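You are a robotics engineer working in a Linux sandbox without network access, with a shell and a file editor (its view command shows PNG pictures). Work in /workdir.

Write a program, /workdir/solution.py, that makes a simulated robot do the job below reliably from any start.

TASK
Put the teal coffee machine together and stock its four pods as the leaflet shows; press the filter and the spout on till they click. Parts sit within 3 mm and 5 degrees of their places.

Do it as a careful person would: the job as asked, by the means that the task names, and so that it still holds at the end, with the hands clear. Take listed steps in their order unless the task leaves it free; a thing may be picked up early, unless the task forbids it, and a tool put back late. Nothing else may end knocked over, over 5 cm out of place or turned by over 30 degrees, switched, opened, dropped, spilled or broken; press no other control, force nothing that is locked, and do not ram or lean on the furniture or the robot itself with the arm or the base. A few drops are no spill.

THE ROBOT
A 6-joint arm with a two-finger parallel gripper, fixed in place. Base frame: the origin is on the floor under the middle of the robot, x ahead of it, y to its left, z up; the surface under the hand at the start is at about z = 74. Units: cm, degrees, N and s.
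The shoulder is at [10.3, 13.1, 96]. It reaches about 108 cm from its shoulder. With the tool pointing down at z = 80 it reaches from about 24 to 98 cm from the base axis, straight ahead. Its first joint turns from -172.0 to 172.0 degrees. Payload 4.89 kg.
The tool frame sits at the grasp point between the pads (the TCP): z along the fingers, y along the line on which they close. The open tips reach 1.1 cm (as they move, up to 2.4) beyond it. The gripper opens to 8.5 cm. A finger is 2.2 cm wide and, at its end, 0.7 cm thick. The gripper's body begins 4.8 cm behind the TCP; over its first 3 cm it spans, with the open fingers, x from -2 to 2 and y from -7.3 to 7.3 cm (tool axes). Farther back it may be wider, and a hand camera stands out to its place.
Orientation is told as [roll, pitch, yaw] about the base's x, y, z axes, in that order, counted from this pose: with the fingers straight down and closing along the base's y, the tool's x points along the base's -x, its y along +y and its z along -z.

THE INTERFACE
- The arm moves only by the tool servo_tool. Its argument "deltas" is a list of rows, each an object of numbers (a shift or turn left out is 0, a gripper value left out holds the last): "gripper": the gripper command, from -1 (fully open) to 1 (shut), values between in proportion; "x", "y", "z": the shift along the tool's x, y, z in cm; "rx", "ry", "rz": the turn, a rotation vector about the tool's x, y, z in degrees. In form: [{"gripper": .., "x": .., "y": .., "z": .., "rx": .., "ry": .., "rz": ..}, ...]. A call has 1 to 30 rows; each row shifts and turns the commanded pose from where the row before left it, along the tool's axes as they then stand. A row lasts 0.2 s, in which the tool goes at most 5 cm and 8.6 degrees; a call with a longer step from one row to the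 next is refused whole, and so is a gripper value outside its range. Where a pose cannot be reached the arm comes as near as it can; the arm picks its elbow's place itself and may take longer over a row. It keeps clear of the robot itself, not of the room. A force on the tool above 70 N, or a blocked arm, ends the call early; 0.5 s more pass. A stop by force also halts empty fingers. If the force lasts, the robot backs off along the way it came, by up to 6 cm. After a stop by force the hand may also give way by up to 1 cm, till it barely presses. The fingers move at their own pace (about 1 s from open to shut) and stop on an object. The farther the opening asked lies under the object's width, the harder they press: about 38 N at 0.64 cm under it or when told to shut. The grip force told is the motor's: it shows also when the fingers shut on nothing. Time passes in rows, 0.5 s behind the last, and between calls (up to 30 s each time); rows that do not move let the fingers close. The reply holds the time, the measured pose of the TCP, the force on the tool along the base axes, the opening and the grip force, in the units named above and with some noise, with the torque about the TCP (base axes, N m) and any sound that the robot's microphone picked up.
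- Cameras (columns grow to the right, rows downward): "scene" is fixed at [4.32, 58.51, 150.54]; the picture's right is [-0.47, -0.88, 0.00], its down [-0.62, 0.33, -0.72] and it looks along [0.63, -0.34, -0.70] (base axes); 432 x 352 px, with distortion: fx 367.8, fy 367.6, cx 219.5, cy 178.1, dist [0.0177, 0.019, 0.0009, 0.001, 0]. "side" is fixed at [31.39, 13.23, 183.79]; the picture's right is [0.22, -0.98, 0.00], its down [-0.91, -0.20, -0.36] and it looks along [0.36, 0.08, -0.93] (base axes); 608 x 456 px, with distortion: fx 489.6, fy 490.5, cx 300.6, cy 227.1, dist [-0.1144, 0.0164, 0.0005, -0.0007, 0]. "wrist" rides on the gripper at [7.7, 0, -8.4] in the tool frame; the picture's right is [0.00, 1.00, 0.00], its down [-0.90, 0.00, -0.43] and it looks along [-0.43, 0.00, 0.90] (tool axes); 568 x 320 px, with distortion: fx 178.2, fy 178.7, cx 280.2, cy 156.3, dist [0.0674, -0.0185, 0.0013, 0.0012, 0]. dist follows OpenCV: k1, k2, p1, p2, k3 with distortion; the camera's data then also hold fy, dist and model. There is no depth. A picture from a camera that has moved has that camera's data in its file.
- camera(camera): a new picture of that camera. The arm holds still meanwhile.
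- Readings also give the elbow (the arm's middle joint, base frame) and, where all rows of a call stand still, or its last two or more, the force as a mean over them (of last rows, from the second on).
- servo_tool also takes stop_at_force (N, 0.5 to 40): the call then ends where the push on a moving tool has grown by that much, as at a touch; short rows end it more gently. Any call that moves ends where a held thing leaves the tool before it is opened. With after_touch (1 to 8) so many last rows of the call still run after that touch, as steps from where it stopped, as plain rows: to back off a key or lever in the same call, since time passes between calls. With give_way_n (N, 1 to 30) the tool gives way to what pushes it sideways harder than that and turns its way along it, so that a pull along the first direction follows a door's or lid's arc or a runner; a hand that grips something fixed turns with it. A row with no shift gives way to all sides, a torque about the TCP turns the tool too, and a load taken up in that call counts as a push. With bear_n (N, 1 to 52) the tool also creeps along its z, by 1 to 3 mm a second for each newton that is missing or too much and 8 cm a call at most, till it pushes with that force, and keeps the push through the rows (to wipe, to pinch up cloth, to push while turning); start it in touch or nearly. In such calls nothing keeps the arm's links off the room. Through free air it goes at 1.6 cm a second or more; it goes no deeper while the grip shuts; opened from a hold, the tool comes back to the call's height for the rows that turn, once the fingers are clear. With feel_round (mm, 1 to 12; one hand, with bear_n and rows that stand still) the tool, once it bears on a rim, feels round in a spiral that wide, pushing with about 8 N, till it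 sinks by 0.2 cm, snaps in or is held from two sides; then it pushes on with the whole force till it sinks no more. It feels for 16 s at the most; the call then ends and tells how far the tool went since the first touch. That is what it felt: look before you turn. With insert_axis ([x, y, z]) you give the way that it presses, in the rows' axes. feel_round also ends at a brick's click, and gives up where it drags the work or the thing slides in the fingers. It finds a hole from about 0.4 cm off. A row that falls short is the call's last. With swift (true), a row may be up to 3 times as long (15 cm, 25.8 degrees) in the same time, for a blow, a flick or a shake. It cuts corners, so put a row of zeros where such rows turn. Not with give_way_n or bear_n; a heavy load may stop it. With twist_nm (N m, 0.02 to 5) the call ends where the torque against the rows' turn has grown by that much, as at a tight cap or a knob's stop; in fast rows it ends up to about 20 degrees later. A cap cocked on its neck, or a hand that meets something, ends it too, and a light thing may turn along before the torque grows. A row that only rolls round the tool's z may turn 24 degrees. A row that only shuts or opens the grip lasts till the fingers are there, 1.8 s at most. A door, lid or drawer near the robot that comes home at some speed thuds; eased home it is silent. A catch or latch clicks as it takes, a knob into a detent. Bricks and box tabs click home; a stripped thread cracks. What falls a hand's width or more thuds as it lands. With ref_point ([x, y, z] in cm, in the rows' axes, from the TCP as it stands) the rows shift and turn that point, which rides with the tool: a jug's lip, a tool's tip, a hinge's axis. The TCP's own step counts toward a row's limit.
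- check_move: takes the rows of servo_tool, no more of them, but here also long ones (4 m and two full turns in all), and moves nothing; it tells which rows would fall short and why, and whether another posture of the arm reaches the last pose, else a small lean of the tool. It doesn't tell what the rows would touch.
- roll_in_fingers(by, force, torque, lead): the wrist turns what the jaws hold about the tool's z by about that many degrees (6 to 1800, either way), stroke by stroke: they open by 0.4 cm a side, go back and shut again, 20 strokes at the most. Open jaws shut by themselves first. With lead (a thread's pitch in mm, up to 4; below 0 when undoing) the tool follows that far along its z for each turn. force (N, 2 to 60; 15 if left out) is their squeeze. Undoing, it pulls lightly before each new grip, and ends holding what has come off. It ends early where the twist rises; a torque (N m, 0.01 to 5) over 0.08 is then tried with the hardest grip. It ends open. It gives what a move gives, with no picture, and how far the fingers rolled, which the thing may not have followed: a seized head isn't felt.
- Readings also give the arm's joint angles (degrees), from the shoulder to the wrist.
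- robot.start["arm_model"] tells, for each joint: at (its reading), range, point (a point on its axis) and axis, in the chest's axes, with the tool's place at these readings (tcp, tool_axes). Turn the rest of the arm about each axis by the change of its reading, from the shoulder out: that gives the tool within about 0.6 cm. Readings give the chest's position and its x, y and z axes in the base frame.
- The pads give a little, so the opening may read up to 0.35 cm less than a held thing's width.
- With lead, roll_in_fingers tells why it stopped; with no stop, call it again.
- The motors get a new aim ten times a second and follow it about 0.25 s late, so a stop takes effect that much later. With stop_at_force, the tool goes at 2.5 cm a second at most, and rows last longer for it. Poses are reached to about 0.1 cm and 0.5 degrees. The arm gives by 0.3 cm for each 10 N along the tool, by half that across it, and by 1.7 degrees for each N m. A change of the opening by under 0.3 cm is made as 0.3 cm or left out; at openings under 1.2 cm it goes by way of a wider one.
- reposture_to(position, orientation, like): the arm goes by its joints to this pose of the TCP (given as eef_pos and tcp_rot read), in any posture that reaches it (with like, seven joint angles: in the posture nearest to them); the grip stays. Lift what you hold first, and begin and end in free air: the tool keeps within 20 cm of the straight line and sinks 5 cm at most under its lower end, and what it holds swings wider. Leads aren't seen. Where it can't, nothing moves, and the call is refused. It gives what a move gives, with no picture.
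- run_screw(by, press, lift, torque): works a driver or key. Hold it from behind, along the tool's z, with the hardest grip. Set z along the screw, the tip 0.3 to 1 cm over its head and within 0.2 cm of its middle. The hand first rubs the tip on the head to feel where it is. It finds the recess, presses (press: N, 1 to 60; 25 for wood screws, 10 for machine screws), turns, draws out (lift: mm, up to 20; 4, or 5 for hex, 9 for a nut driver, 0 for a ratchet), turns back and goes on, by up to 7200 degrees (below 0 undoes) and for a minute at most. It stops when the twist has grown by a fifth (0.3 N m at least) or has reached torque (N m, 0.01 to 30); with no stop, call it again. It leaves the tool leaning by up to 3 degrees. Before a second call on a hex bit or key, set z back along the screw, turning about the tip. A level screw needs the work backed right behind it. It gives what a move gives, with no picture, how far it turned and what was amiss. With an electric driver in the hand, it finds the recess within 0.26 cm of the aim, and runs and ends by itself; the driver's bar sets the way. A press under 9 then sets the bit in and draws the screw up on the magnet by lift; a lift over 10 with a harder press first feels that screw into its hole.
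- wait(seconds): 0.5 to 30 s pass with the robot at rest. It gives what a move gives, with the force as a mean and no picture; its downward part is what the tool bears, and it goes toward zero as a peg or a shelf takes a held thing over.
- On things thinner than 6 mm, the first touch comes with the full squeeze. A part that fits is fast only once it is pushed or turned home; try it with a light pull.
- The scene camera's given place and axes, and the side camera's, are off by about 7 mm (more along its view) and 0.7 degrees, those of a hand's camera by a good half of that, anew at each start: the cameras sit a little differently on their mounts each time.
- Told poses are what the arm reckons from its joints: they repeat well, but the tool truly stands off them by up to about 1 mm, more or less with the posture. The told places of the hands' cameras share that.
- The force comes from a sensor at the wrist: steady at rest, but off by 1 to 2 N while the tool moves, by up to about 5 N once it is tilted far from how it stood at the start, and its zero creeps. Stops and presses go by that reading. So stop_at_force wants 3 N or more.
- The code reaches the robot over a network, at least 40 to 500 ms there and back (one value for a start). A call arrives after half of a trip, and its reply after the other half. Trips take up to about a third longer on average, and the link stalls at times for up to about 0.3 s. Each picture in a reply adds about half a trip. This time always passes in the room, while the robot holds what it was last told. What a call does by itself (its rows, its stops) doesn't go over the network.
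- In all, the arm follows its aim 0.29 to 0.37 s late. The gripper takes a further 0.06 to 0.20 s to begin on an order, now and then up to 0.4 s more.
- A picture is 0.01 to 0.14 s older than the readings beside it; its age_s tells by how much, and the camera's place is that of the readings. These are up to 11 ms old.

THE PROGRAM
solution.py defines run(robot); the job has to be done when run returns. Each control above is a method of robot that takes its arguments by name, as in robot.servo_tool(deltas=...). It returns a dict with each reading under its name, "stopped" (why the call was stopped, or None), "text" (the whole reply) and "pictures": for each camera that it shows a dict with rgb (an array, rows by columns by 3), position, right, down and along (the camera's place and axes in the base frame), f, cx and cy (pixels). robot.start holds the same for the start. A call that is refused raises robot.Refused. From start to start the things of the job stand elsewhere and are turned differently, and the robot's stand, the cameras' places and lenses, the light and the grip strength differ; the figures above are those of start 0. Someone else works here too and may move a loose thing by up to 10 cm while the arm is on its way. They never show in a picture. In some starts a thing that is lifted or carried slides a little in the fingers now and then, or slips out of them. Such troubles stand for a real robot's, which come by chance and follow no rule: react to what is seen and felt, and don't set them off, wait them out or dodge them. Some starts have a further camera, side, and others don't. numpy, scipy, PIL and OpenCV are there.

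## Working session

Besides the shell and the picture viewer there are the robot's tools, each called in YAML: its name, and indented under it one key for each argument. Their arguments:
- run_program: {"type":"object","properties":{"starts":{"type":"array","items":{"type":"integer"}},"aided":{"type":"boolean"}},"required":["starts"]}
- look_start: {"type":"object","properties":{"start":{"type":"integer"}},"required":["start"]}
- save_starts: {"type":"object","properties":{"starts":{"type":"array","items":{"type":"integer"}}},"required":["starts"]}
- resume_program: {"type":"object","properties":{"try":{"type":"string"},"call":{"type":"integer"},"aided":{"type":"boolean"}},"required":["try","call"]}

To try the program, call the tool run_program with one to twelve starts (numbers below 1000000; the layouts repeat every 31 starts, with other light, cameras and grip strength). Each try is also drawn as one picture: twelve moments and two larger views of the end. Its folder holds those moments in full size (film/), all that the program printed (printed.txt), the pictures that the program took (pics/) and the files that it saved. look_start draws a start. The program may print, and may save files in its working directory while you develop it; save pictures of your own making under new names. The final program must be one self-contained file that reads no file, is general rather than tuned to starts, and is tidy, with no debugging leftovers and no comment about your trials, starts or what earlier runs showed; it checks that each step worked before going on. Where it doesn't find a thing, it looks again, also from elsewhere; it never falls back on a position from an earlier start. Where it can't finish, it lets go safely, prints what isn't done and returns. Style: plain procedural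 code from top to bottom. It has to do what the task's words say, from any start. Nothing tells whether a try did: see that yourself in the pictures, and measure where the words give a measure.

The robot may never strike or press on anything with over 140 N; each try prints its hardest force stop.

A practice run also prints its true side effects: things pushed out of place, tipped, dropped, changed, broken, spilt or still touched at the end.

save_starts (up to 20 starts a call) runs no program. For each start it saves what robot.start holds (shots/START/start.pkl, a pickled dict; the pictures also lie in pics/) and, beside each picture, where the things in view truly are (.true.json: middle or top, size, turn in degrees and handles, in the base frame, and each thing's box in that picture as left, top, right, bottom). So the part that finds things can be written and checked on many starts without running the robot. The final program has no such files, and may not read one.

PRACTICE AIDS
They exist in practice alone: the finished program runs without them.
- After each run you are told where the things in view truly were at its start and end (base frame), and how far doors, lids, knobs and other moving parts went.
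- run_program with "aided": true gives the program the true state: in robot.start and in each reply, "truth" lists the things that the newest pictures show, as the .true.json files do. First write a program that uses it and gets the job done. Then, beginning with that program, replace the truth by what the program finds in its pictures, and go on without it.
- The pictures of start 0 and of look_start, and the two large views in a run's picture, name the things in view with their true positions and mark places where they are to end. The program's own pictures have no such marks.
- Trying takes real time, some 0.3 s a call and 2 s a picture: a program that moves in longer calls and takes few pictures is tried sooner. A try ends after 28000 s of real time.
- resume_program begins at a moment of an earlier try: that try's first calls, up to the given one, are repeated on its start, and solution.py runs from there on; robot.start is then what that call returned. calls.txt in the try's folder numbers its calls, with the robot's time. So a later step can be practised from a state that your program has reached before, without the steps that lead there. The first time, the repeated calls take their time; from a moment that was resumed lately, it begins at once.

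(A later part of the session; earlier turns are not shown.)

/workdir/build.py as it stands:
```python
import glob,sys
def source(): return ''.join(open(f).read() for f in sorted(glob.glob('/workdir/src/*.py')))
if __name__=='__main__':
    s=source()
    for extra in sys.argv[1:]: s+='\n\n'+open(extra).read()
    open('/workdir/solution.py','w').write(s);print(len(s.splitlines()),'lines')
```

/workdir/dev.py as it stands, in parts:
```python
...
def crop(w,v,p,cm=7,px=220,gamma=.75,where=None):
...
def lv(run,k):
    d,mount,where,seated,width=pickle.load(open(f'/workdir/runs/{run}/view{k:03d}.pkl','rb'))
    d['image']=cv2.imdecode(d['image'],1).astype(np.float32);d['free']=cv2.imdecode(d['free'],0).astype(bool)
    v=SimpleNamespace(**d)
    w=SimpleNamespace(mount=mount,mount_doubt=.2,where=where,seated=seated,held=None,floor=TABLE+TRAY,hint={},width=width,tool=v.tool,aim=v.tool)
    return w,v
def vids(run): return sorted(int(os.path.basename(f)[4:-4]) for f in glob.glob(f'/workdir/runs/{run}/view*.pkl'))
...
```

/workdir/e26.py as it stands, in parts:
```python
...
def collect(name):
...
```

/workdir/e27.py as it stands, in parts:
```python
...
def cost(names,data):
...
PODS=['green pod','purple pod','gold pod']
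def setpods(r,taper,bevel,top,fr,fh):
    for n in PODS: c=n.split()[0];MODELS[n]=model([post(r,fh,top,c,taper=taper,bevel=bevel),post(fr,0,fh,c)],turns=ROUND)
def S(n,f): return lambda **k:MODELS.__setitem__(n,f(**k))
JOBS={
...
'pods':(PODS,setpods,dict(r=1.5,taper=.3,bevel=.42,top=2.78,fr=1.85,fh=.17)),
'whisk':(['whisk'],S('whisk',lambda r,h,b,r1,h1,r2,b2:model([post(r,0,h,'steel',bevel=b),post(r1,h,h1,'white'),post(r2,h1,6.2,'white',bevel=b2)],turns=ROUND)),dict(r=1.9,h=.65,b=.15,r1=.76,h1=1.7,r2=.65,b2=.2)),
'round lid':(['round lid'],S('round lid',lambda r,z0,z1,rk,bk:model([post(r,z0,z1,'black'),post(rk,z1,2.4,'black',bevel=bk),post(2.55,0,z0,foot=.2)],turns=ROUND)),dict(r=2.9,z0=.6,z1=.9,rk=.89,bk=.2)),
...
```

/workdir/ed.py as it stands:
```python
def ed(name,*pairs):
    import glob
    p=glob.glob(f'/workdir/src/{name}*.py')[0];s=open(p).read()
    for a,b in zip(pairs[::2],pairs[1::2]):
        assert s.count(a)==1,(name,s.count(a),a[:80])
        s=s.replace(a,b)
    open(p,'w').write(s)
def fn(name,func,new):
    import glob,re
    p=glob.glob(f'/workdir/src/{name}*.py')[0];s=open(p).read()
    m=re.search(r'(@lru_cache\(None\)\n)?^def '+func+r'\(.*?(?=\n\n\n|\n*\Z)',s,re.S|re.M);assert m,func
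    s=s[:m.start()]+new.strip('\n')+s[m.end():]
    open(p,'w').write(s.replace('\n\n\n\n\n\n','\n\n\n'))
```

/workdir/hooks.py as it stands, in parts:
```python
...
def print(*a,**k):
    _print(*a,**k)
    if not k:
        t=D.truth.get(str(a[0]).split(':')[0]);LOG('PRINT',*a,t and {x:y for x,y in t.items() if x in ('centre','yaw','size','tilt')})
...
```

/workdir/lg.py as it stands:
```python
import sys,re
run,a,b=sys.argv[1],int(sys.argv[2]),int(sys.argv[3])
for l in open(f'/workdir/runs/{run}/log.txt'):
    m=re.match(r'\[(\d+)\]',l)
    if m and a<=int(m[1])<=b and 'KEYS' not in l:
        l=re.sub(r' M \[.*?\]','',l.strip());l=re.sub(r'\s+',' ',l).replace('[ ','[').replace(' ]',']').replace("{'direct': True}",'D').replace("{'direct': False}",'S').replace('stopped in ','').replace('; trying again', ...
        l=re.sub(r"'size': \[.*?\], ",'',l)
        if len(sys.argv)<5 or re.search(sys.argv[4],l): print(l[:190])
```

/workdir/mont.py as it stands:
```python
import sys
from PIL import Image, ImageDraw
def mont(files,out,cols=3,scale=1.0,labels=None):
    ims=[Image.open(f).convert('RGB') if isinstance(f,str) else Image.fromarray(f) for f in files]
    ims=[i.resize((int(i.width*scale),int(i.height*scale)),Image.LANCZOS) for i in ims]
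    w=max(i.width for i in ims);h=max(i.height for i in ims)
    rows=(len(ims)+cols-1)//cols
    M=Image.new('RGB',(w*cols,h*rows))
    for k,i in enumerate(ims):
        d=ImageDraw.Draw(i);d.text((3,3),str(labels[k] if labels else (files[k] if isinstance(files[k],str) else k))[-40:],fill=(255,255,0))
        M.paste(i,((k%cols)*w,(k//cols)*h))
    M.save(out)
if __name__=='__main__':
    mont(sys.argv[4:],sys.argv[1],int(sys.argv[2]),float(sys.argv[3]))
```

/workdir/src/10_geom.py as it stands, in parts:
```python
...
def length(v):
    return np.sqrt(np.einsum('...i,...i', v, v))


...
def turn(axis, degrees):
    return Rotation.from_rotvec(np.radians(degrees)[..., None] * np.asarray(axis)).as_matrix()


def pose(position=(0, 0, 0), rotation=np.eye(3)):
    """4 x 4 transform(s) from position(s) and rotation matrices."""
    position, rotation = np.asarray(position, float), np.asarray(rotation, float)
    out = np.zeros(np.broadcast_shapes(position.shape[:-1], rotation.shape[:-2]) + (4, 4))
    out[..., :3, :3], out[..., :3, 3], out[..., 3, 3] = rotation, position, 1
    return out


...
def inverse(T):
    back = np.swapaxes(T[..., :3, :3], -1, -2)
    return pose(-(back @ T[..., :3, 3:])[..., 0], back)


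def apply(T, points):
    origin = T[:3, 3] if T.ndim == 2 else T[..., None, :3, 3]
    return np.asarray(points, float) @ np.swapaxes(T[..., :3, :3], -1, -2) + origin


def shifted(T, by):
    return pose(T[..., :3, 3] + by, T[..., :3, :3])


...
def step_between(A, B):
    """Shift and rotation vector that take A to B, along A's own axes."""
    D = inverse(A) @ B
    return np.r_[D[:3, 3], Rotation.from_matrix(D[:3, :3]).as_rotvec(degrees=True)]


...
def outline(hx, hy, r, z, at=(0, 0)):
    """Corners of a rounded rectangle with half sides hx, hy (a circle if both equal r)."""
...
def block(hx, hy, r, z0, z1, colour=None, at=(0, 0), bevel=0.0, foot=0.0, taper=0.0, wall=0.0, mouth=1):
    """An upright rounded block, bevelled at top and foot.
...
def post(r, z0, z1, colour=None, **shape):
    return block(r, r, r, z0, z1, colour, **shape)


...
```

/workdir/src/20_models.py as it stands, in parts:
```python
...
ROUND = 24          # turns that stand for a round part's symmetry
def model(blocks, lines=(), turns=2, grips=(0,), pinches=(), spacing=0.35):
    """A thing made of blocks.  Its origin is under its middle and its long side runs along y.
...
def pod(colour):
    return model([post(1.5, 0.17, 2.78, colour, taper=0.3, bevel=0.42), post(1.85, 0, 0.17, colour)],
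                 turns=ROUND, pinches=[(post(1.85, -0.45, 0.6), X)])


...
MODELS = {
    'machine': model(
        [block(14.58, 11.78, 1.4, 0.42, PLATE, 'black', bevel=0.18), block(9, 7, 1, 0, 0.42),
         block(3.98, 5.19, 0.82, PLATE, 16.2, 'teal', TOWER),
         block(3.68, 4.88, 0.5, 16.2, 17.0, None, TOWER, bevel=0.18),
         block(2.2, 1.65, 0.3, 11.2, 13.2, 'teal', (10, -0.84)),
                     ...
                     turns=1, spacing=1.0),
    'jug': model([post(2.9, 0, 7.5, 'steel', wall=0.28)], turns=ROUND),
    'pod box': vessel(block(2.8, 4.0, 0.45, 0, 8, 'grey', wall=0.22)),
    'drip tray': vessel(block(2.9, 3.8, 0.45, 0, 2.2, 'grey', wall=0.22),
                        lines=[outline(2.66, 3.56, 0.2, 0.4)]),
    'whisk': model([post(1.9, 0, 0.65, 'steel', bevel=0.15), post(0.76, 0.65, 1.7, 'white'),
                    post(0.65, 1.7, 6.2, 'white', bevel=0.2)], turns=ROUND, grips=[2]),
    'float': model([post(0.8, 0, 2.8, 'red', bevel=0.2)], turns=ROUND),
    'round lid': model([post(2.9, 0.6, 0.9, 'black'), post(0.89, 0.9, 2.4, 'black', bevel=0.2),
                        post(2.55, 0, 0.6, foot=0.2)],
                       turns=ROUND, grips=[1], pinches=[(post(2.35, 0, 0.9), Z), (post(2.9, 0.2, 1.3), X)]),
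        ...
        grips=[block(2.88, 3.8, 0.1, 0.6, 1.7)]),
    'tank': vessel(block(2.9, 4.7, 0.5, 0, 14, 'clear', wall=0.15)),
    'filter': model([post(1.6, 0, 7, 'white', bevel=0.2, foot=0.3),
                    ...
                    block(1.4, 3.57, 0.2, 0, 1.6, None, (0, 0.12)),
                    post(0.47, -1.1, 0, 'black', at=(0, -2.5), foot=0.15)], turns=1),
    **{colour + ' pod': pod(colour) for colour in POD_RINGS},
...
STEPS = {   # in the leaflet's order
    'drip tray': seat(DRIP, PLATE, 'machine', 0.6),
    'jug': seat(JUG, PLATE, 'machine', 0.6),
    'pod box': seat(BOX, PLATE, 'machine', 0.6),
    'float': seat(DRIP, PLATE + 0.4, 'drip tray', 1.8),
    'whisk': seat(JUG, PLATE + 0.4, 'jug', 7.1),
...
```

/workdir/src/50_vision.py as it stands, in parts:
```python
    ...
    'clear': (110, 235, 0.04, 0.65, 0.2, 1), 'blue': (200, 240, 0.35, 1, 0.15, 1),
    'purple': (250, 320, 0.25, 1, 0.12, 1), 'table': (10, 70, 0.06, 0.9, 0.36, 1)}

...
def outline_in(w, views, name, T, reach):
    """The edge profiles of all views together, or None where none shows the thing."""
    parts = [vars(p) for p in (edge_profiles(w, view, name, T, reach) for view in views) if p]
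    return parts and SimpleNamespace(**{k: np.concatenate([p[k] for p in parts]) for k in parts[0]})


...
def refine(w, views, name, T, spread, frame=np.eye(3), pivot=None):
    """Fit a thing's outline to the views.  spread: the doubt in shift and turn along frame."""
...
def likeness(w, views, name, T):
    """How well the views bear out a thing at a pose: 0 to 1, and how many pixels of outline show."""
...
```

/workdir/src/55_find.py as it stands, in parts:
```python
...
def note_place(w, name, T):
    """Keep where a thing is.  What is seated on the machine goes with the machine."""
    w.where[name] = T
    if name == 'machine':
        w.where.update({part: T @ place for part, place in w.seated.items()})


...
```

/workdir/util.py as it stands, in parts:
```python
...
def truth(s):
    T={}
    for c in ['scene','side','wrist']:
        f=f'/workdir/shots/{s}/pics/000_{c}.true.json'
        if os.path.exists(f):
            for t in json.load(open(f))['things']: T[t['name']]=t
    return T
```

View /workdir/v/a.png

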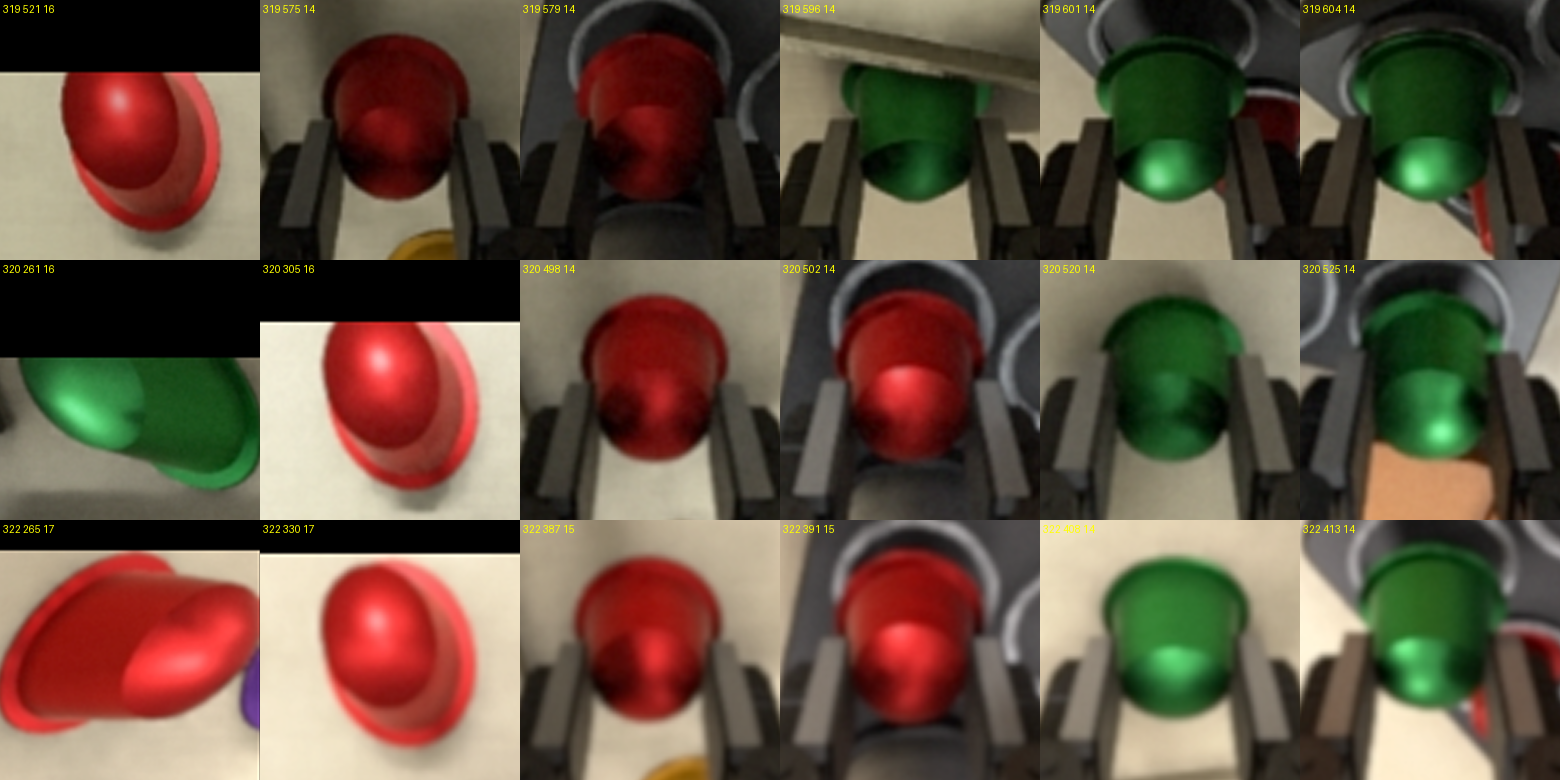

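```bash
cd /workdir && export OMP_NUM_THREADS=1 && cat e26.py | head -30 && python3 - <<'E'
s=open('/workdir/e27.py').read()
s=s.replace("def S(n,f)","""def setpods2(r0,r1,h1,r2,h2,r3,h3,fr,fh):
    for n in PODS: c=n.split()[0];MODELS[n]=model([post(r0,fh,h1,c,taper=r0-r1),post(r1,h1,h2,c,taper=r1-r2),post(r2,h2,h3,c,taper=r2-r3),post(fr,0,fh,c)],turns=ROUND)
def S(n,f)""")
s=s.replace("'whisk':(","'pods2':(PODS,setpods2,dict(r0=1.45,r1=1.28,h1=2.15,r2=1.0,h2=2.5,r3=.45,h3=2.76,fr=1.85,fh=.08)),\n'whisk':(",1)
open('/workdir/e27.py','w').write(s)
E
time python3 e27.py pods2
```

```text
exec(open('/workdir/dev.py').read())
import re
def collect(name):
    out=[]
    for f in sorted(glob.glob('runs/01[24]_*/log.txt')):
        run=f.split('/')[1];L=open(f).read().splitlines()
        k=[i for i,l in enumerate(L) if f'===== {name} ' in l]
        if not k: continue
        ids=[int(l[1:l.index(']')]) for l in L[k[0]:k[0]+7] if 'confirm True' in l]
        if len(ids)!=2: continue
        pk=[i for i in vids(run) if i>ids[1]][0]
        try: W=[lv(run,i) for i in ids+[pk]]
        except Exception: continue
        w=W[-1][0]
        if name not in w.where or tilt_of(w.where[name])>4 or name not in W[1][1].truth or name not in W[2][1].truth: continue
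        dz=apply(w.where['machine'],[0,0,0])[2]-74
        out.append((w,[v for _,v in W],dz))
    return out
def score(name,data):
    E=[];S=[];P=[]
    for w,V,dz in data:
        T=refine(w,V[:2],name,levelled(w.where[name]),[.1,.1,.15,.2,.2,1])
        t=V[1].truth[name];z=74.4 if t['centre'][2]-MODELS[name].centre[2]>74.2 else 74
        e=T[:3,3]-[*t['centre'][:2],z+dz];E.append(e@V[1].tool[:3,:3]*[1,1,-1]);S.append(likeness(w,V[:2],name,T)[0])
        T=refine(w,V[2:],name,T,[.12,.12,.08,.4,.4,.7]);e=T[:3,3]-[*V[2].truth[name]['centre'][:2],z+dz];P.append(e@V[2].tool[:3,:3]*[1,1,-1])
    return f'like {np.mean(S):.3f} err {np.mean(E,0)} sd {np.std(E,0)} | closed {np.mean(P,0)} sd {np.std(P,0)}'
if __name__=='__main__':
  name='drip tray';data=collect(name);print(len(data))
  for h,wall,fz,fi,foot,bev in [(2.2,.22,.4,.24,0,0),(2.2,.22,None,.24,0,0),(2.2,.22,.25,.24,0,0),(2.2,.22,.55,.24,0,0),(2.2,.28,.4,.24,0,0),(2.2,.16,.4,.24,0,0),(2.2,.22,.4,.24,.2,0),(2.2,.22,.4,.24,0,.08),(2.2,.22,.4,.35,0,0)]:
    MODELS[name]=vessel(block(2.9,3.8,.45,0,h,'grey',wall=wall,foot=foot,bevel=bev),lines=[] if fz is None else [outline(2.9-fi,3.8-fi,.2,fz)])
pods2 14 now like 0.596 bias [-0.03  0.03 -0.11] sd [0.07 0.06 0.07]
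    {'r0': 1.45, 'r1': 1.2, 'h1': 2.23, 'r2': 1.05, 'h2': 2.45, 'r3': 0.4, 'h3': 2.76, 'fr': 1.85, 'fh': 0.03} like 0.544 bias [-0.01  0.03  0.02] sd [0.06 0.06 0.06]
real	0m35.530s
user	0m34.131s
sys	0m1.359s
```

```bash
cd /workdir && export OMP_NUM_THREADS=1 && cat > /tmp/a.py <<'E'
sys_argv=[]
import sys;sys.argv=sys.argv[:1]
exec(open('/workdir/e27.py').read())
data={n:collect(n) for n in PODS}
opts=[lambda:setpods(1.42,.3,.42,2.78,1.85,.01),lambda:setpods2(1.45,1.2,2.23,1.05,2.45,.4,2.76,1.85,.03),lambda:setpods2(1.45,1.3,2.1,1.05,2.45,.45,2.72,1.85,.08)]
ims=[]
for o in opts:
    o();print(cost(PODS,data)[1])
    for n,k in (('green pod',0),('gold pod',1),('purple pod',2)):
        w,V,dz=data[n][k]
        for j in (1,2):
            t=V[j].truth[n];T=pose([*t['centre'][:2],t['centre'][2]-1.4]);T=refine(w,V[:2] if j==1 else V[2:],n,T,[.1,.1,.05,.2,.2,1])
            ims.append(crop(w,V[j],apply(T,MODELS[n].centre),2.8,260,.7,{n:T}))
print(data['green pod'][0][1][1].truth['green pod'])
mont(ims,'v/a.png',6)
E
python3 /tmp/a.py
```

```text
like 0.590 bias [-0.    0.03  0.02] sd [0.06 0.05 0.07]
like 0.544 bias [-0.01  0.03  0.02] sd [0.06 0.06 0.06]
like 0.483 bias [-0.02  0.02 -0.04] sd [0.07 0.05 0.07]
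{'name': 'green coffee pod', 'centre': [86.9, 6.6, 75.8], 'size': [3.7, 3.7, 2.8], 'yaw': 172.0, 'tilt': 0, 'foot_top_z': [74.4, 77.2]}
```

View /workdir/v/a.png

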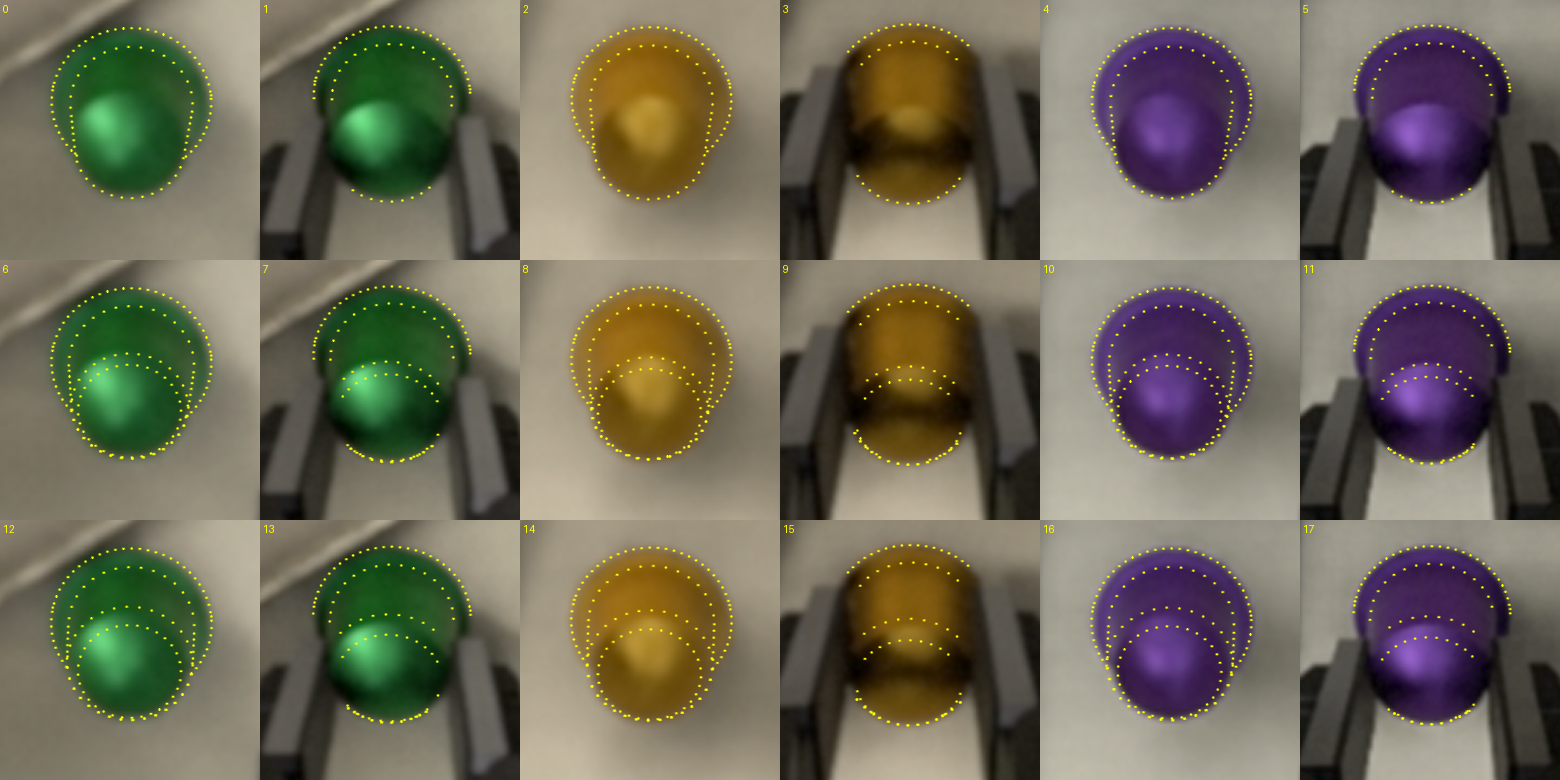

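```bash
cd /workdir && grep -h "feel_ro" runs/01[1-5]_*/log.txt | sed -e 's/ M \[[^]]*\]//' | cut -c1-330 | head -24; python3 stats.py 014 015 2>&1 | tail -25
```

```text
[122]     5 bear_n=10 feel_ro=4 F [-0.6, -1.8, -0.5] w 1.4 at [-0.04 -0.02  0.42] | the tool went since the first touch: [0.15, 0.12, 0.0] stopped in row 5: it sank and bears again, or is held from two sides
[83]     5 bear_n=10 feel_ro=4 F [-0.5, -1.7, 9.7] w 1.27 at [-0.03 -0.01  0.02] | the tool went since the first touch: [0.0, 0.0, -0.2]
[51]     5 bear_n=10 feel_ro=4 F [0.1, 1.4, 2.7] w 5.81 at [-0.02  0.09 -0.04] | the tool went since the first touch: [-0.09, -0.02, -0.52] stopped in row 5: it sank and bears again, or is held from two sides
[49]     5 bear_n=10 feel_ro=4 F [-0.2, 0.2, 1.3] w 5.8 at [ 0.01  0.15 -0.09] | the tool went since the first touch: [-0.06, 0.0, -0.53] stopped in row 5: it sank and bears again, or is held from two sides
[475]     5 bear_n=10 feel_ro=4 F [1.6, 0.2, -2.1] w 1.39 at [ 0.06 -0.05  0.  ] | the tool went since the first touch: [-0.1, 0.04, 0.03] stopped in row 5: it sank and bears again, or is held from two sides
[115]     5 bear_n=10 feel_ro=4 F [-1.3, 1.5, 0.6] w 5.62 at [-0.08  0.08  0.15] | the tool went since the first touch: [0.2, 0.08, -0.37] stopped in row 5: it sank and bears again, or is held from two sides
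[92]     5 bear_n=10 feel_ro=4 F [-1.4, -1.9, 6.0] w 5.68 at [-0.43 -0.84  0.74] | the tool went since the first touch: [-0.78, 0.5, 0.01]
[101]     5 bear_n=10 feel_ro=4 F [0.4, 0.7, 6.4] w 5.68 at [ 0.14 -0.4   0.12] | the tool went since the first touch: [-0.19, -0.3, -0.27]
[561]     5 bear_n=32 feel_ro=4 F [-4.2, -0.3, 2.6] w 3.6 at [-0.05 -0.36  0.1 ] | the tool went since the first touch: [-0.29, -0.32, -1.47] heard: snap stopped in row 5: it sank and bears again, or is held from two sides
[414]     5 bear_n=32 feel_ro=4 F [-0.1, 0.8, 1.4] w 3.56 at [-0.21 -1.28 -7.31] | the tool went since the first touch: [-0.91, -0.76, -6.35] stopped in row 5: it sank and bears again, or is held from two sides
[423]     5 bear_n=32 feel_ro=4 F [-0.8, 0.3, 1.4] w 3.56 at [-0.05 -1.74 -7.95] | the tool went since the first touch: [-1.07, -0.97, -4.93] stopped in row 5: it sank and bears again, or is held from two sides
[431]     5 bear_n=32 feel_ro=4 F [-1.8, 0.0, 2.6] w 3.6 at [ 0.01  0.46 -1.16] | the tool went since the first touch: [-0.4, -0.31, -1.75] stopped in row 5: it sank and bears again, or is held from two sides
[421]     5 bear_n=32 feel_ro=4 F [-0.1, 0.4, 9.4] w 1.36 at [-0.04 -0.06 12.91] | the tool went since the first touch: [0.0, -0.01, -0.09]
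[430]     5 bear_n=32 feel_ro=4 F [-1.0, -1.2, 9.1] w 1.36 at [ 0.03 -0.17 13.62] | the tool went since the first touch: [-0.03, -0.01, -0.07]
[439]     5 bear_n=32 feel_ro=4 F [-0.9, -0.4, 7.4] w 1.36 at [-0.04  0.03 13.54] | the tool went since the first touch: [0.04, 0.01, -0.06]
[473]     5 bear_n=32 feel_ro=4 F [0.0, 0.8, 6.1] w 1.36 at [ 0.2   0.12 12.45] | the tool went since the first touch: [0.02, 0.0, -0.07]
[483]     5 bear_n=32 feel_ro=4 F [-1.1, 0.4, 6.5] w 1.36 at [ 0.11 -0.01 13.35] | the tool went since the first touch: [0.06, 0.04, -0.04]
[492]     5 bear_n=32 feel_ro=4 F [-0.4, -1.0, 6.5] w 1.36 at [ 0.03 -0.11 12.8 ] | the tool went since the first touch: [-0.05, 0.02, -0.06]
[528]     5 bear_n=32 feel_ro=4 F [-0.4, -0.4, 6.9] w 1.41 at [ 0.11  0.17 12.14] | the tool went since the first touch: [0.01, -0.05, -0.1]
[539]     5 bear_n=32 feel_ro=4 F [0.3, -1.5, 7.8] w 1.36 at [ 0.2   0.04 12.18] | the tool went since the first touch: [0.01, 0.08, -0.03]
[598]     5 bear_n=32 feel_ro=4 F [-2.0, 0.6, 7.4] w 1.41 at [ 0.06 -0.03 12.04] | the tool went since the first touch: [0.03, 0.0, -0.06]
[608]     5 bear_n=32 feel_ro=4 F [1.2, 1.1, 6.6] w 1.36 at [-0.    0.07 12.18] | the tool went since the first touch: [0.0, 0.02, 0.0]
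[618]     5 bear_n=32 feel_ro=4 F [-0.4, -0.1, 7.7] w 1.36 at [-0.6   0.04 13.26] | the tool went since the first touch: [0.02, 0.01, 0.0]
[653]     5 bear_n=32 feel_ro=4 F [2.1, -1.3, 7.0] w 1.41 at [ 0.22 -0.05 11.86] | the tool went since the first touch: [-0.17, -0.06, -0.1]
drip tray  n16 push6 feel0 go z -0.13 [-0.27 -0.06] hold z -0.15±0.06 xy rms 0.19 seen [ 0.02 -0.02 -0.16] touch [0.27 0.32 0.32 0.39 0.4 ]
jug        n16 push8 feel3 go z -0.05 [-0.19 0.20] hold z -0.09±0.16 xy rms 0.24 seen [-0.02  0.   -0.04] touch [0.27 0.28 0.33 1.09 1.14]
pod box    n15 push3 feel1 go z -0.01 [-0.13 0.17] hold z -0.10±0.10 xy rms 0.07 seen [ 0.04  0.01 -0.02] touch [0.05 0.06 0.24 0.35 0.58]
float      n14 push0 feel0 go z -0.02 [-0.11 0.07] hold z -0.00±0.08 xy rms 0.08 seen [ 0.02  0.06 -0.02] touch [0.01 0.03 0.06 0.06 0.07]
whisk      n14 push4 feel0 go z -0.02 [-0.13 0.12] hold z -0.01±0.09 xy rms 0.10 seen [-0.01 -0.06 -0.06] touch [0.08 0.21 0.3  1.3  1.4 ]
cup grid   n14 push1 feel0 go z -0.01 [-0.05 0.05] hold z 0.00±0.07 xy rms 0.08 seen [-0.01 -0.06 -0.03] touch [0.01 0.01 0.02 0.05 0.36]
round lid  n14 push0 feel0 go z -0.06 [-0.13 0.02] hold z -0.09±0.05 xy rms 0.08 seen [ 0.03 -0.01 -0.01] touch [-0.04 -0.03 -0.01 -0.    0.02]
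box lid    n14 push0 feel0 go z -0.07 [-0.13 -0.03] hold z -0.12±0.05 xy rms 0.09 seen [ 0.01 -0.02 -0.02] touch [-0.05 -0.05 -0.04 -0.04 -0.03]
tank       n14 push6 feel0 go z -0.04 [-0.13 0.06] hold z -0.06±0.07 xy rms 0.10 seen [ 0.03  0.02 -0.04] touch [0.35 0.4  0.43 0.44 0.45]
filter     n14 push0 feel17 go z 0.95 [-0.12 13.17] hold z 0.00±0.00 xy rms 0.00 seen [-0.02 -0.03  0.03] touch [13.53 13.6  13.61 13.62 13.77]
tank lid   n13 push1 feel0 go z -0.07 [-0.18 0.18] hold z -0.09±0.08 xy rms 0.11 seen [-0.01 -0.04 -0.04] touch [-0.07 -0.06 -0.05  0.05  0.31]
brew unit  n13 push2 feel0 go z 0.03 [-0.03 0.17] hold z -0.04±0.06 xy rms 0.08 seen [ 0.04  0.02 -0.01] touch [0.03 0.04 0.05 0.14 0.19]
hood       n12 push2 feel0 go z -0.01 [-0.05 0.05] hold z -0.02±0.04 xy rms 0.06 seen [-0.01 -0.02 -0.01] touch [0.01 0.04 0.05 0.76 0.78]
spout      n11 push0 feel4 go z 0.04 [-0.05 0.28] hold z 0.00±0.00 xy rms 0.00 seen [ 0.03 -0.01  0.02] touch [0.15 0.17 1.26 1.3  1.66]
red pod    n11 push1 feel0 go z -0.12 [-0.30 0.05] hold z 0.00±0.00 xy rms 0.00 seen [-0.01 -0.02 -0.01] touch [-0.07 -0.07 -0.05  0.05  0.22]
green pod  n11 push3 feel0 go z 0.02 [-0.07 0.14] hold z -0.20±0.09 xy rms 0.19 seen [-0.04 -0.02 -0.01] touch [0.05 0.11 0.14 0.22 0.23]
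purple pod n11 push0 feel0 go z -0.06 [-0.15 0.10] hold z -0.12±0.08 xy rms 0.11 seen [-0.03  0.05 -0.02] touch [-0.06 -0.06 -0.04  0.04  0.1 ]
gold pod   n11 push2 feel0 go z -0.04 [-0.14 0.07] hold z -0.14±0.06 xy rms 0.10 seen [-0.01  0.03 -0.04] touch [-0.    0.03  0.07  0.16  0.28]
```

```bash
cd /workdir && export OMP_NUM_THREADS=1 && cp -r src src_v2 && python3 - <<'E'
from ed import *
ed('20',"post(1.5, 0.17, 2.78, colour, taper=0.3, bevel=0.42), post(1.85, 0, 0.17, colour)","post(1.42, 0.03, 2.78, colour, taper=0.3, bevel=0.42), post(1.85, 0, 0.03, colour)",
"'jug': model([post(2.9, 0, 7.5, 'steel', wall=0.28)], turns=ROUND),","'jug': model([post(2.9, 0, 7.42, 'steel', wall=0.25, foot=0.13)], turns=ROUND),",
"block(2.8, 4.0, 0.45, 0, 8, 'grey', wall=0.22)","block(2.8, 4.0, 0.55, 0, 8, 'slate', wall=0.3)",
"""block(2.9, 3.8, 0.45, 0, 2.2, 'grey', wall=0.22),
                        lines=[outline(2.66, 3.56, 0.2, 0.4)]""","""block(2.9, 3.8, 0.53, 0, 2.2, 'grey', wall=0.3, foot=0.23),
                        lines=[outline(2.62, 3.52, 0.2, 0.42)]""",
"post(1.9, 0, 0.65, 'steel', bevel=0.15), post(0.76, 0.65, 1.7, 'white')","post(1.82, 0, 0.8, 'steel', bevel=0.07), post(0.76, 0.8, 1.7, 'white')",
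"post(2.9, 0.6, 0.9, 'black'), post(0.89, 0.9, 2.4, 'black', bevel=0.2)","post(2.9, 0.7, 0.86, 'black'), post(0.89, 0.86, 2.4, 'black', bevel=0.2)",
"post(2.55, 0, 0.6, foot=0.2)","post(2.55, 0, 0.7, foot=0.2)",
"block(2.9, 4.7, 0.5, 0, 14, 'clear', wall=0.15)","block(2.9, 4.7, 0.55, 0, 14, 'clear', wall=0.08, foot=0.1)",
"post(0.47, -1.1, 0, 'black', at=(0, -2.5), foot=0.15)], turns=1),","post(0.47, -1.1, 0, 'black', at=(0, -2.5), foot=0.15)], turns=1, grips=[0, 1]),")
ed('50',"'purple': (250, 320, 0.25, 1, 0.12, 1), 'table': (10, 70, 0.06, 0.9, 0.36, 1)}","'purple': (250, 320, 0.25, 1, 0.12, 1), 'slate': (-30, 330, 0, 0.45, 0.04, 0.62),\n    'table': (10, 70, 0.06, 0.9, 0.36, 1)}")
E
cat > /tmp/a.py <<'E'
exec(open('/workdir/dev.py').read())
run='015_start319';ids=[i for i in vids(run) if 603<i<=610];print(ids)
w=lv(run,ids[-1])[0];V=[lv(run,i)[1] for i in ids[-2:]];name='green pod'
seat=w.where['machine']@STEPS[name].place
T=refine(w,V,name,seat,[.25,.25,.25,3,3,3]);S=refine(w, V, name, seat, [0.04, 0.04, 0.06, 0.3, 0.3, 0.5])
print(step_between(seat,T),likeness(w,V,name,T),likeness(w,V,name,S))
t=V[-1].truth[name];print(t)
U=shifted(seat,np.array(t['centre'])-apply(seat,1.4*Z));U=refine(w,V,name,U,[.1,.1,.1,3,3,3]);print(step_between(seat,U),likeness(w,V,name,U))
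ims=[crop(w,v,apply(seat,Z),3.5,330,.7,P and {name:P[0]}) for v in V for P in (None,[S],[T],[U])]
mont(ims,'v/a.png',4)
E
python3 /tmp/a.py
```

```text
[604, 608, 610]
[-0.3   0.18  0.35  2.59  3.05  0.29] (np.float64(0.46063709125412716), np.float64(349.42584333935855)) (np.float64(0.32117134675343817), np.float64(342.8461597022407))
{'name': 'green coffee pod', 'centre': [61.6, 15.0, 77.9], 'size': [3.7, 3.7, 2.8], 'yaw': 64.0, 'tilt': 10, 'foot_top_z': [76.1, 79.7]}
[-0.3   0.18  0.36  2.73  3.    0.29] (np.float64(0.46224936853756454), np.float64(349.46263217379))
```

View /workdir/v/a.png

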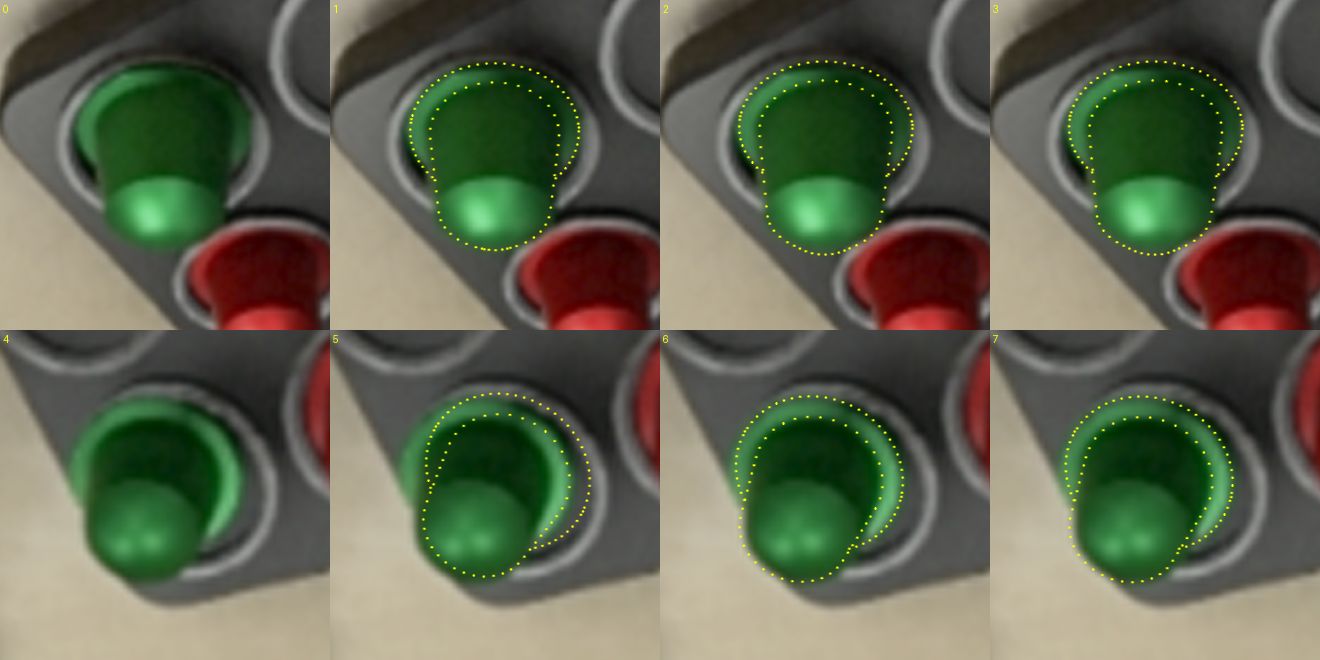

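```bash
cd /workdir && export OMP_NUM_THREADS=1 && cat > e29.py <<'E'
exec(open('/workdir/dev.py').read())
import re,collections
rows=collections.defaultdict(list)
def judge(w,V,name,seat):
    lean=np.clip(14/MODELS[name].radius,2,6)
    T=refine(w,V,name,seat,[.25,.25,.25,lean,lean,3]);S=refine(w, V, name, seat, [0.04, 0.04, 0.06, 0.3, 0.3, 0.5])
    seen=outline_in(w,V,name,T,1)
    if not seen: return 0,0,0,0
    off=length(seen.points-apply(seat@inverse(T),seen.points))
    a,px=likeness(w,V,name,S)
    return np.percentile(off,75),likeness(w,V,name,T)[0]-a,a,px
for f in sorted(glob.glob('runs/01[245]_*/log.txt'))[int(sys.argv[1])::2]:
    run=f.split('/')[1];ids=vids(run)
    for l in open(f):
        if '=====' in l: name=l.split('=====')[1].split('clock')[0].strip()
        if '  sits' in l:
            i=int(l[1:l.index(']')]);k=ids.index(i)
            w=lv(run,i)[0];V=[lv(run,j)[1] for j in ids[k-1:k+1]]
            w.where[name]=w.where['machine']@STEPS[name].place
            note_place(w,'machine',refine(w,V,'machine',w.where['machine'],[0.15, 0.15, 0.08, 0.1, 0.1, 0.4]))
            seat=w.where['machine']@STEPS[name].place
            r=judge(w,V,name,seat)
            a=np.random.default_rng(i).uniform(0,360);ax=turn(Z,a)@X;rad=np.ptp(MODELS[name].corners,axis=0)[0]/2
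            bad=inverse(pose(.25*Z+.25*np.cross(Z,ax),turn(ax,np.degrees(.22/rad))))
            p=judge(w,V,name,seat@bad)
            rows[name].append((run,i,r,p,l.split('seat')[1].strip()))
pickle.dump(dict(rows),open(f'/tmp/e29_{sys.argv[1]}.pkl','wb'))
E
cat > e29b.py <<'E'
import pickle,numpy as np
np.set_printoptions(suppress=True,linewidth=220,precision=2)
A=[pickle.load(open(f'/tmp/e29_{k}.pkl','rb')) for k in (0,1)]
for n in A[0]:
    R=A[0][n]+A[1].get(n,[]);r=np.array([x[2] for x in R]);p=np.array([x[3] for x in R])
    print(f'{n:10} n{len(R)} off',np.sort(r[:,0])[[len(r)//2,-3,-2,-1]],'gain',np.sort(r[:,1])[[len(r)//2,-3,-2,-1]],'like',np.sort(r[:,2])[[0,1,len(r)//2]],'px',int(r[:,3].min()),'|| bad off',np.sort(p[:,0])[[0,1,len(r)//2]],'gain',np.sort(p[:,1])[[0,1,len(r)//2]])
    for x in R:
        if x[2][0]>.25 and x[2][1]>.05 or x[2][2]<.14: print('      ',x[0],x[1],np.array(x[2]),x[4])
E
(python3 e29.py 0 & python3 e29.py 1; wait); python3 e29b.py
```

```text
drip tray  n27 off [0.16 0.2  0.21 0.22] gain [0.   0.02 0.03 0.08] like [0.4  0.48 0.6 ] px 1085 || bad off [0.26 0.32 0.39] gain [0.01 0.04 0.1 ]
jug        n27 off [0.11 0.14 0.14 0.22] gain [0.01 0.02 0.02 0.05] like [0.5  0.63 0.66] px 742 || bad off [0.31 0.35 0.46] gain [0.01 0.03 0.17]
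pod box    n26 off [0.09 0.11 0.12 0.13] gain [-0.    0.01  0.01  0.01] like [0.69 0.74 0.79] px 908 || bad off [0.23 0.46 0.56] gain [-0.01  0.14  0.28]
float      n24 off [0.11 0.17 0.17 0.18] gain [0.01 0.08 0.11 0.13] like [0.45 0.59 0.71] px 137 || bad off [0.29 0.36 0.45] gain [0.16 0.16 0.44]
whisk      n24 off [0.15 0.2  0.22 0.23] gain [-0.    0.04  0.07  0.07] like [0.27 0.28 0.39] px 268 || bad off [0.23 0.26 0.34] gain [0.08 0.1  0.19]
cup grid   n23 off [0.12 0.17 0.18 0.18] gain [0.   0.01 0.01 0.01] like [0.58 0.59 0.68] px 1862 || bad off [0.3  0.33 0.38] gain [-0.05  0.01  0.08]
round lid  n22 off [0.11 0.17 0.17 0.29] gain [0.01 0.03 0.04 0.06] like [0.24 0.3  0.53] px 406 || bad off [0.28 0.29 0.35] gain [0.05 0.06 0.13]
       012_start315 202 [  0.29   0.06   0.24 436.11] [-0.16  0.03  0.13]
box lid    n22 off [0.1  0.12 0.15 0.16] gain [0.01 0.03 0.04 0.08] like [0.5  0.61 0.68] px 600 || bad off [0.28 0.31 0.39] gain [0.04 0.06 0.12]
tank       n19 off [0.17 0.2  0.23 0.23] gain [0.   0.02 0.03 0.04] like [0.51 0.54 0.65] px 962 || bad off [0.64 0.7  0.8 ] gain [0.19 0.21 0.32]
filter     n18 off [0.1  0.14 0.14 0.16] gain [0.01 0.02 0.02 0.02] like [0.21 0.26 0.38] px 450 || bad off [0.28 0.4  0.63] gain [0.01 0.05 0.14]
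tank lid   n18 off [0.11 0.16 0.16 0.17] gain [0.   0.02 0.02 0.03] like [0.42 0.49 0.6 ] px 591 || bad off [0.26 0.28 0.42] gain [0.07 0.08 0.14]
brew unit  n18 off [0.13 0.19 0.2  0.28] gain [0.02 0.06 0.07 0.08] like [0.48 0.62 0.68] px 661 || bad off [0.32 0.36 0.39] gain [0.02 0.04 0.07]
hood       n16 off [0.09 0.12 0.13 0.18] gain [0.02 0.03 0.04 0.05] like [0.51 0.52 0.59] px 768 || bad off [0.29 0.3  0.36] gain [-0.04 -0.03  0.06]
spout      n14 off [0.11 0.19 0.23 0.32] gain [0.02 0.05 0.05 0.06] like [0.38 0.39 0.59] px 392 || bad off [0.22 0.34 0.48] gain [0.03 0.05 0.15]
       012_start315 382 [  0.32   0.06   0.38 487.64] 
red pod    n14 off [0.11 0.12 0.13 0.68] gain [0.01 0.02 0.03 0.09] like [0.38 0.48 0.6 ] px 318 || bad off [0.26 0.27 0.44] gain [-0.02  0.01  0.13]
       012_start315 403 [  0.68   0.09   0.38 337.44] 
green pod  n14 off [0.12 0.19 0.26 0.6 ] gain [0.01 0.05 0.05 0.16] like [0.33 0.38 0.63] px 328 || bad off [0.31 0.34 0.41] gain [0.07 0.1  0.17]
       015_start319 610 [  0.6    0.16   0.33 342.61] [-0.21  0.1   0.3 ]
purple pod n14 off [0.11 0.15 0.28 0.31] gain [0.   0.02 0.02 0.02] like [0.43 0.43 0.56] px 323 || bad off [0.23 0.26 0.36] gain [-0.04 -0.03  0.09]
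gold pod   n14 off [0.11 0.16 0.16 0.19] gain [0.01 0.02 0.02 0.03] like [0.49 0.49 0.63] px 323 || bad off [0.25 0.28 0.43] gain [0.05 0.06 0.09]
```

```bash
cd /workdir && export OMP_NUM_THREADS=1 && python3 lg.py 012_start315 383 404 && cat > /tmp/a.py <<'E'
exec(open('/workdir/dev.py').read())
run='012_start315';ids=[i for i in vids(run) if 395<i<=403];print(ids)
w=lv(run,ids[-1])[0];V=[lv(run,i)[1] for i in ids[-2:]];name='red pod'
seat=w.where['machine']@STEPS[name].place
T=refine(w,V,name,seat,[.25,.25,.25,5,5,3]);S=refine(w, V, name, seat, [0.04, 0.04, 0.06, 0.3, 0.3, 0.5])
print(step_between(seat,T),likeness(w,V,name,T),likeness(w,V,name,S))
ims=[crop(w,v,apply(seat,Z),3.5,300,.7,P and {name:P[0]}) for v in V for P in (None,[S],[T])]
mont(ims,'v/a.png',6)
E
python3 /tmp/a.py
```

```text
[384] confirm True [0.5 172.35] moved [0.01 -0.04 -0.06] z 74.02
[384] plan cost 2.2 width 2.7 skew 0 tcp [0. 0.6 3.7] pick tilt 0 put tilt 0
[387] confirm True [0.52 186.15] moved [-0. -0.04 -0.07] z 73.94
[392] picked w 2.73 held-plan [-0.09 0. -0. 0.25 0.17 0.14]
[394] hold [0.16 0.02 -0.02 -0.04 1.64 0.01] [0.56 161.45] w 2.6
[394] machine True [-0.02 -0.03 -0.02 0.01 -0. -0.17] [0.68 1588.4] err [-0.1 -0.04 -0.14] yaw -0.4
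[396] hold [0.02 0.01 0.01 -0.01 0.01 0.] [0.49 161.44] w 2.6
[396] machine True [-0.01 0.02 0.01 0.15 -0. 0.01] [0.72 1703.67] err [-0.1 -0.04 -0.13] yaw -0.4
[398] 15 stop_at=5 F [1.0, -0.2, 0.8] w 2.6 at [0.01 0.03 0.19] | row 15: FORCE
[398] let go at [0.01 0.03 0.19] tilt 0.1 F [1.0, -0.2, 0.8]
[403] machine True [-0. 0.03 -0. 0.06 0.01 0.03] [0.55 1970.3] err [-0.09 -0.02 -0.14] yaw -0.3
[403] sits True seen [0.34 -0.32 -0.1 -0.46 -0.61 0.04] TRUE off seat
[403] ===== green pod clock 1010.3 real 1130
[396, 401, 403]
[-0.11  0.01  0.13 -0.2   4.65  0.01] (np.float64(0.40703410072246526), np.float64(338.22035053157845)) (np.float64(0.37594277729093045), np.float64(337.72470696714026))
```

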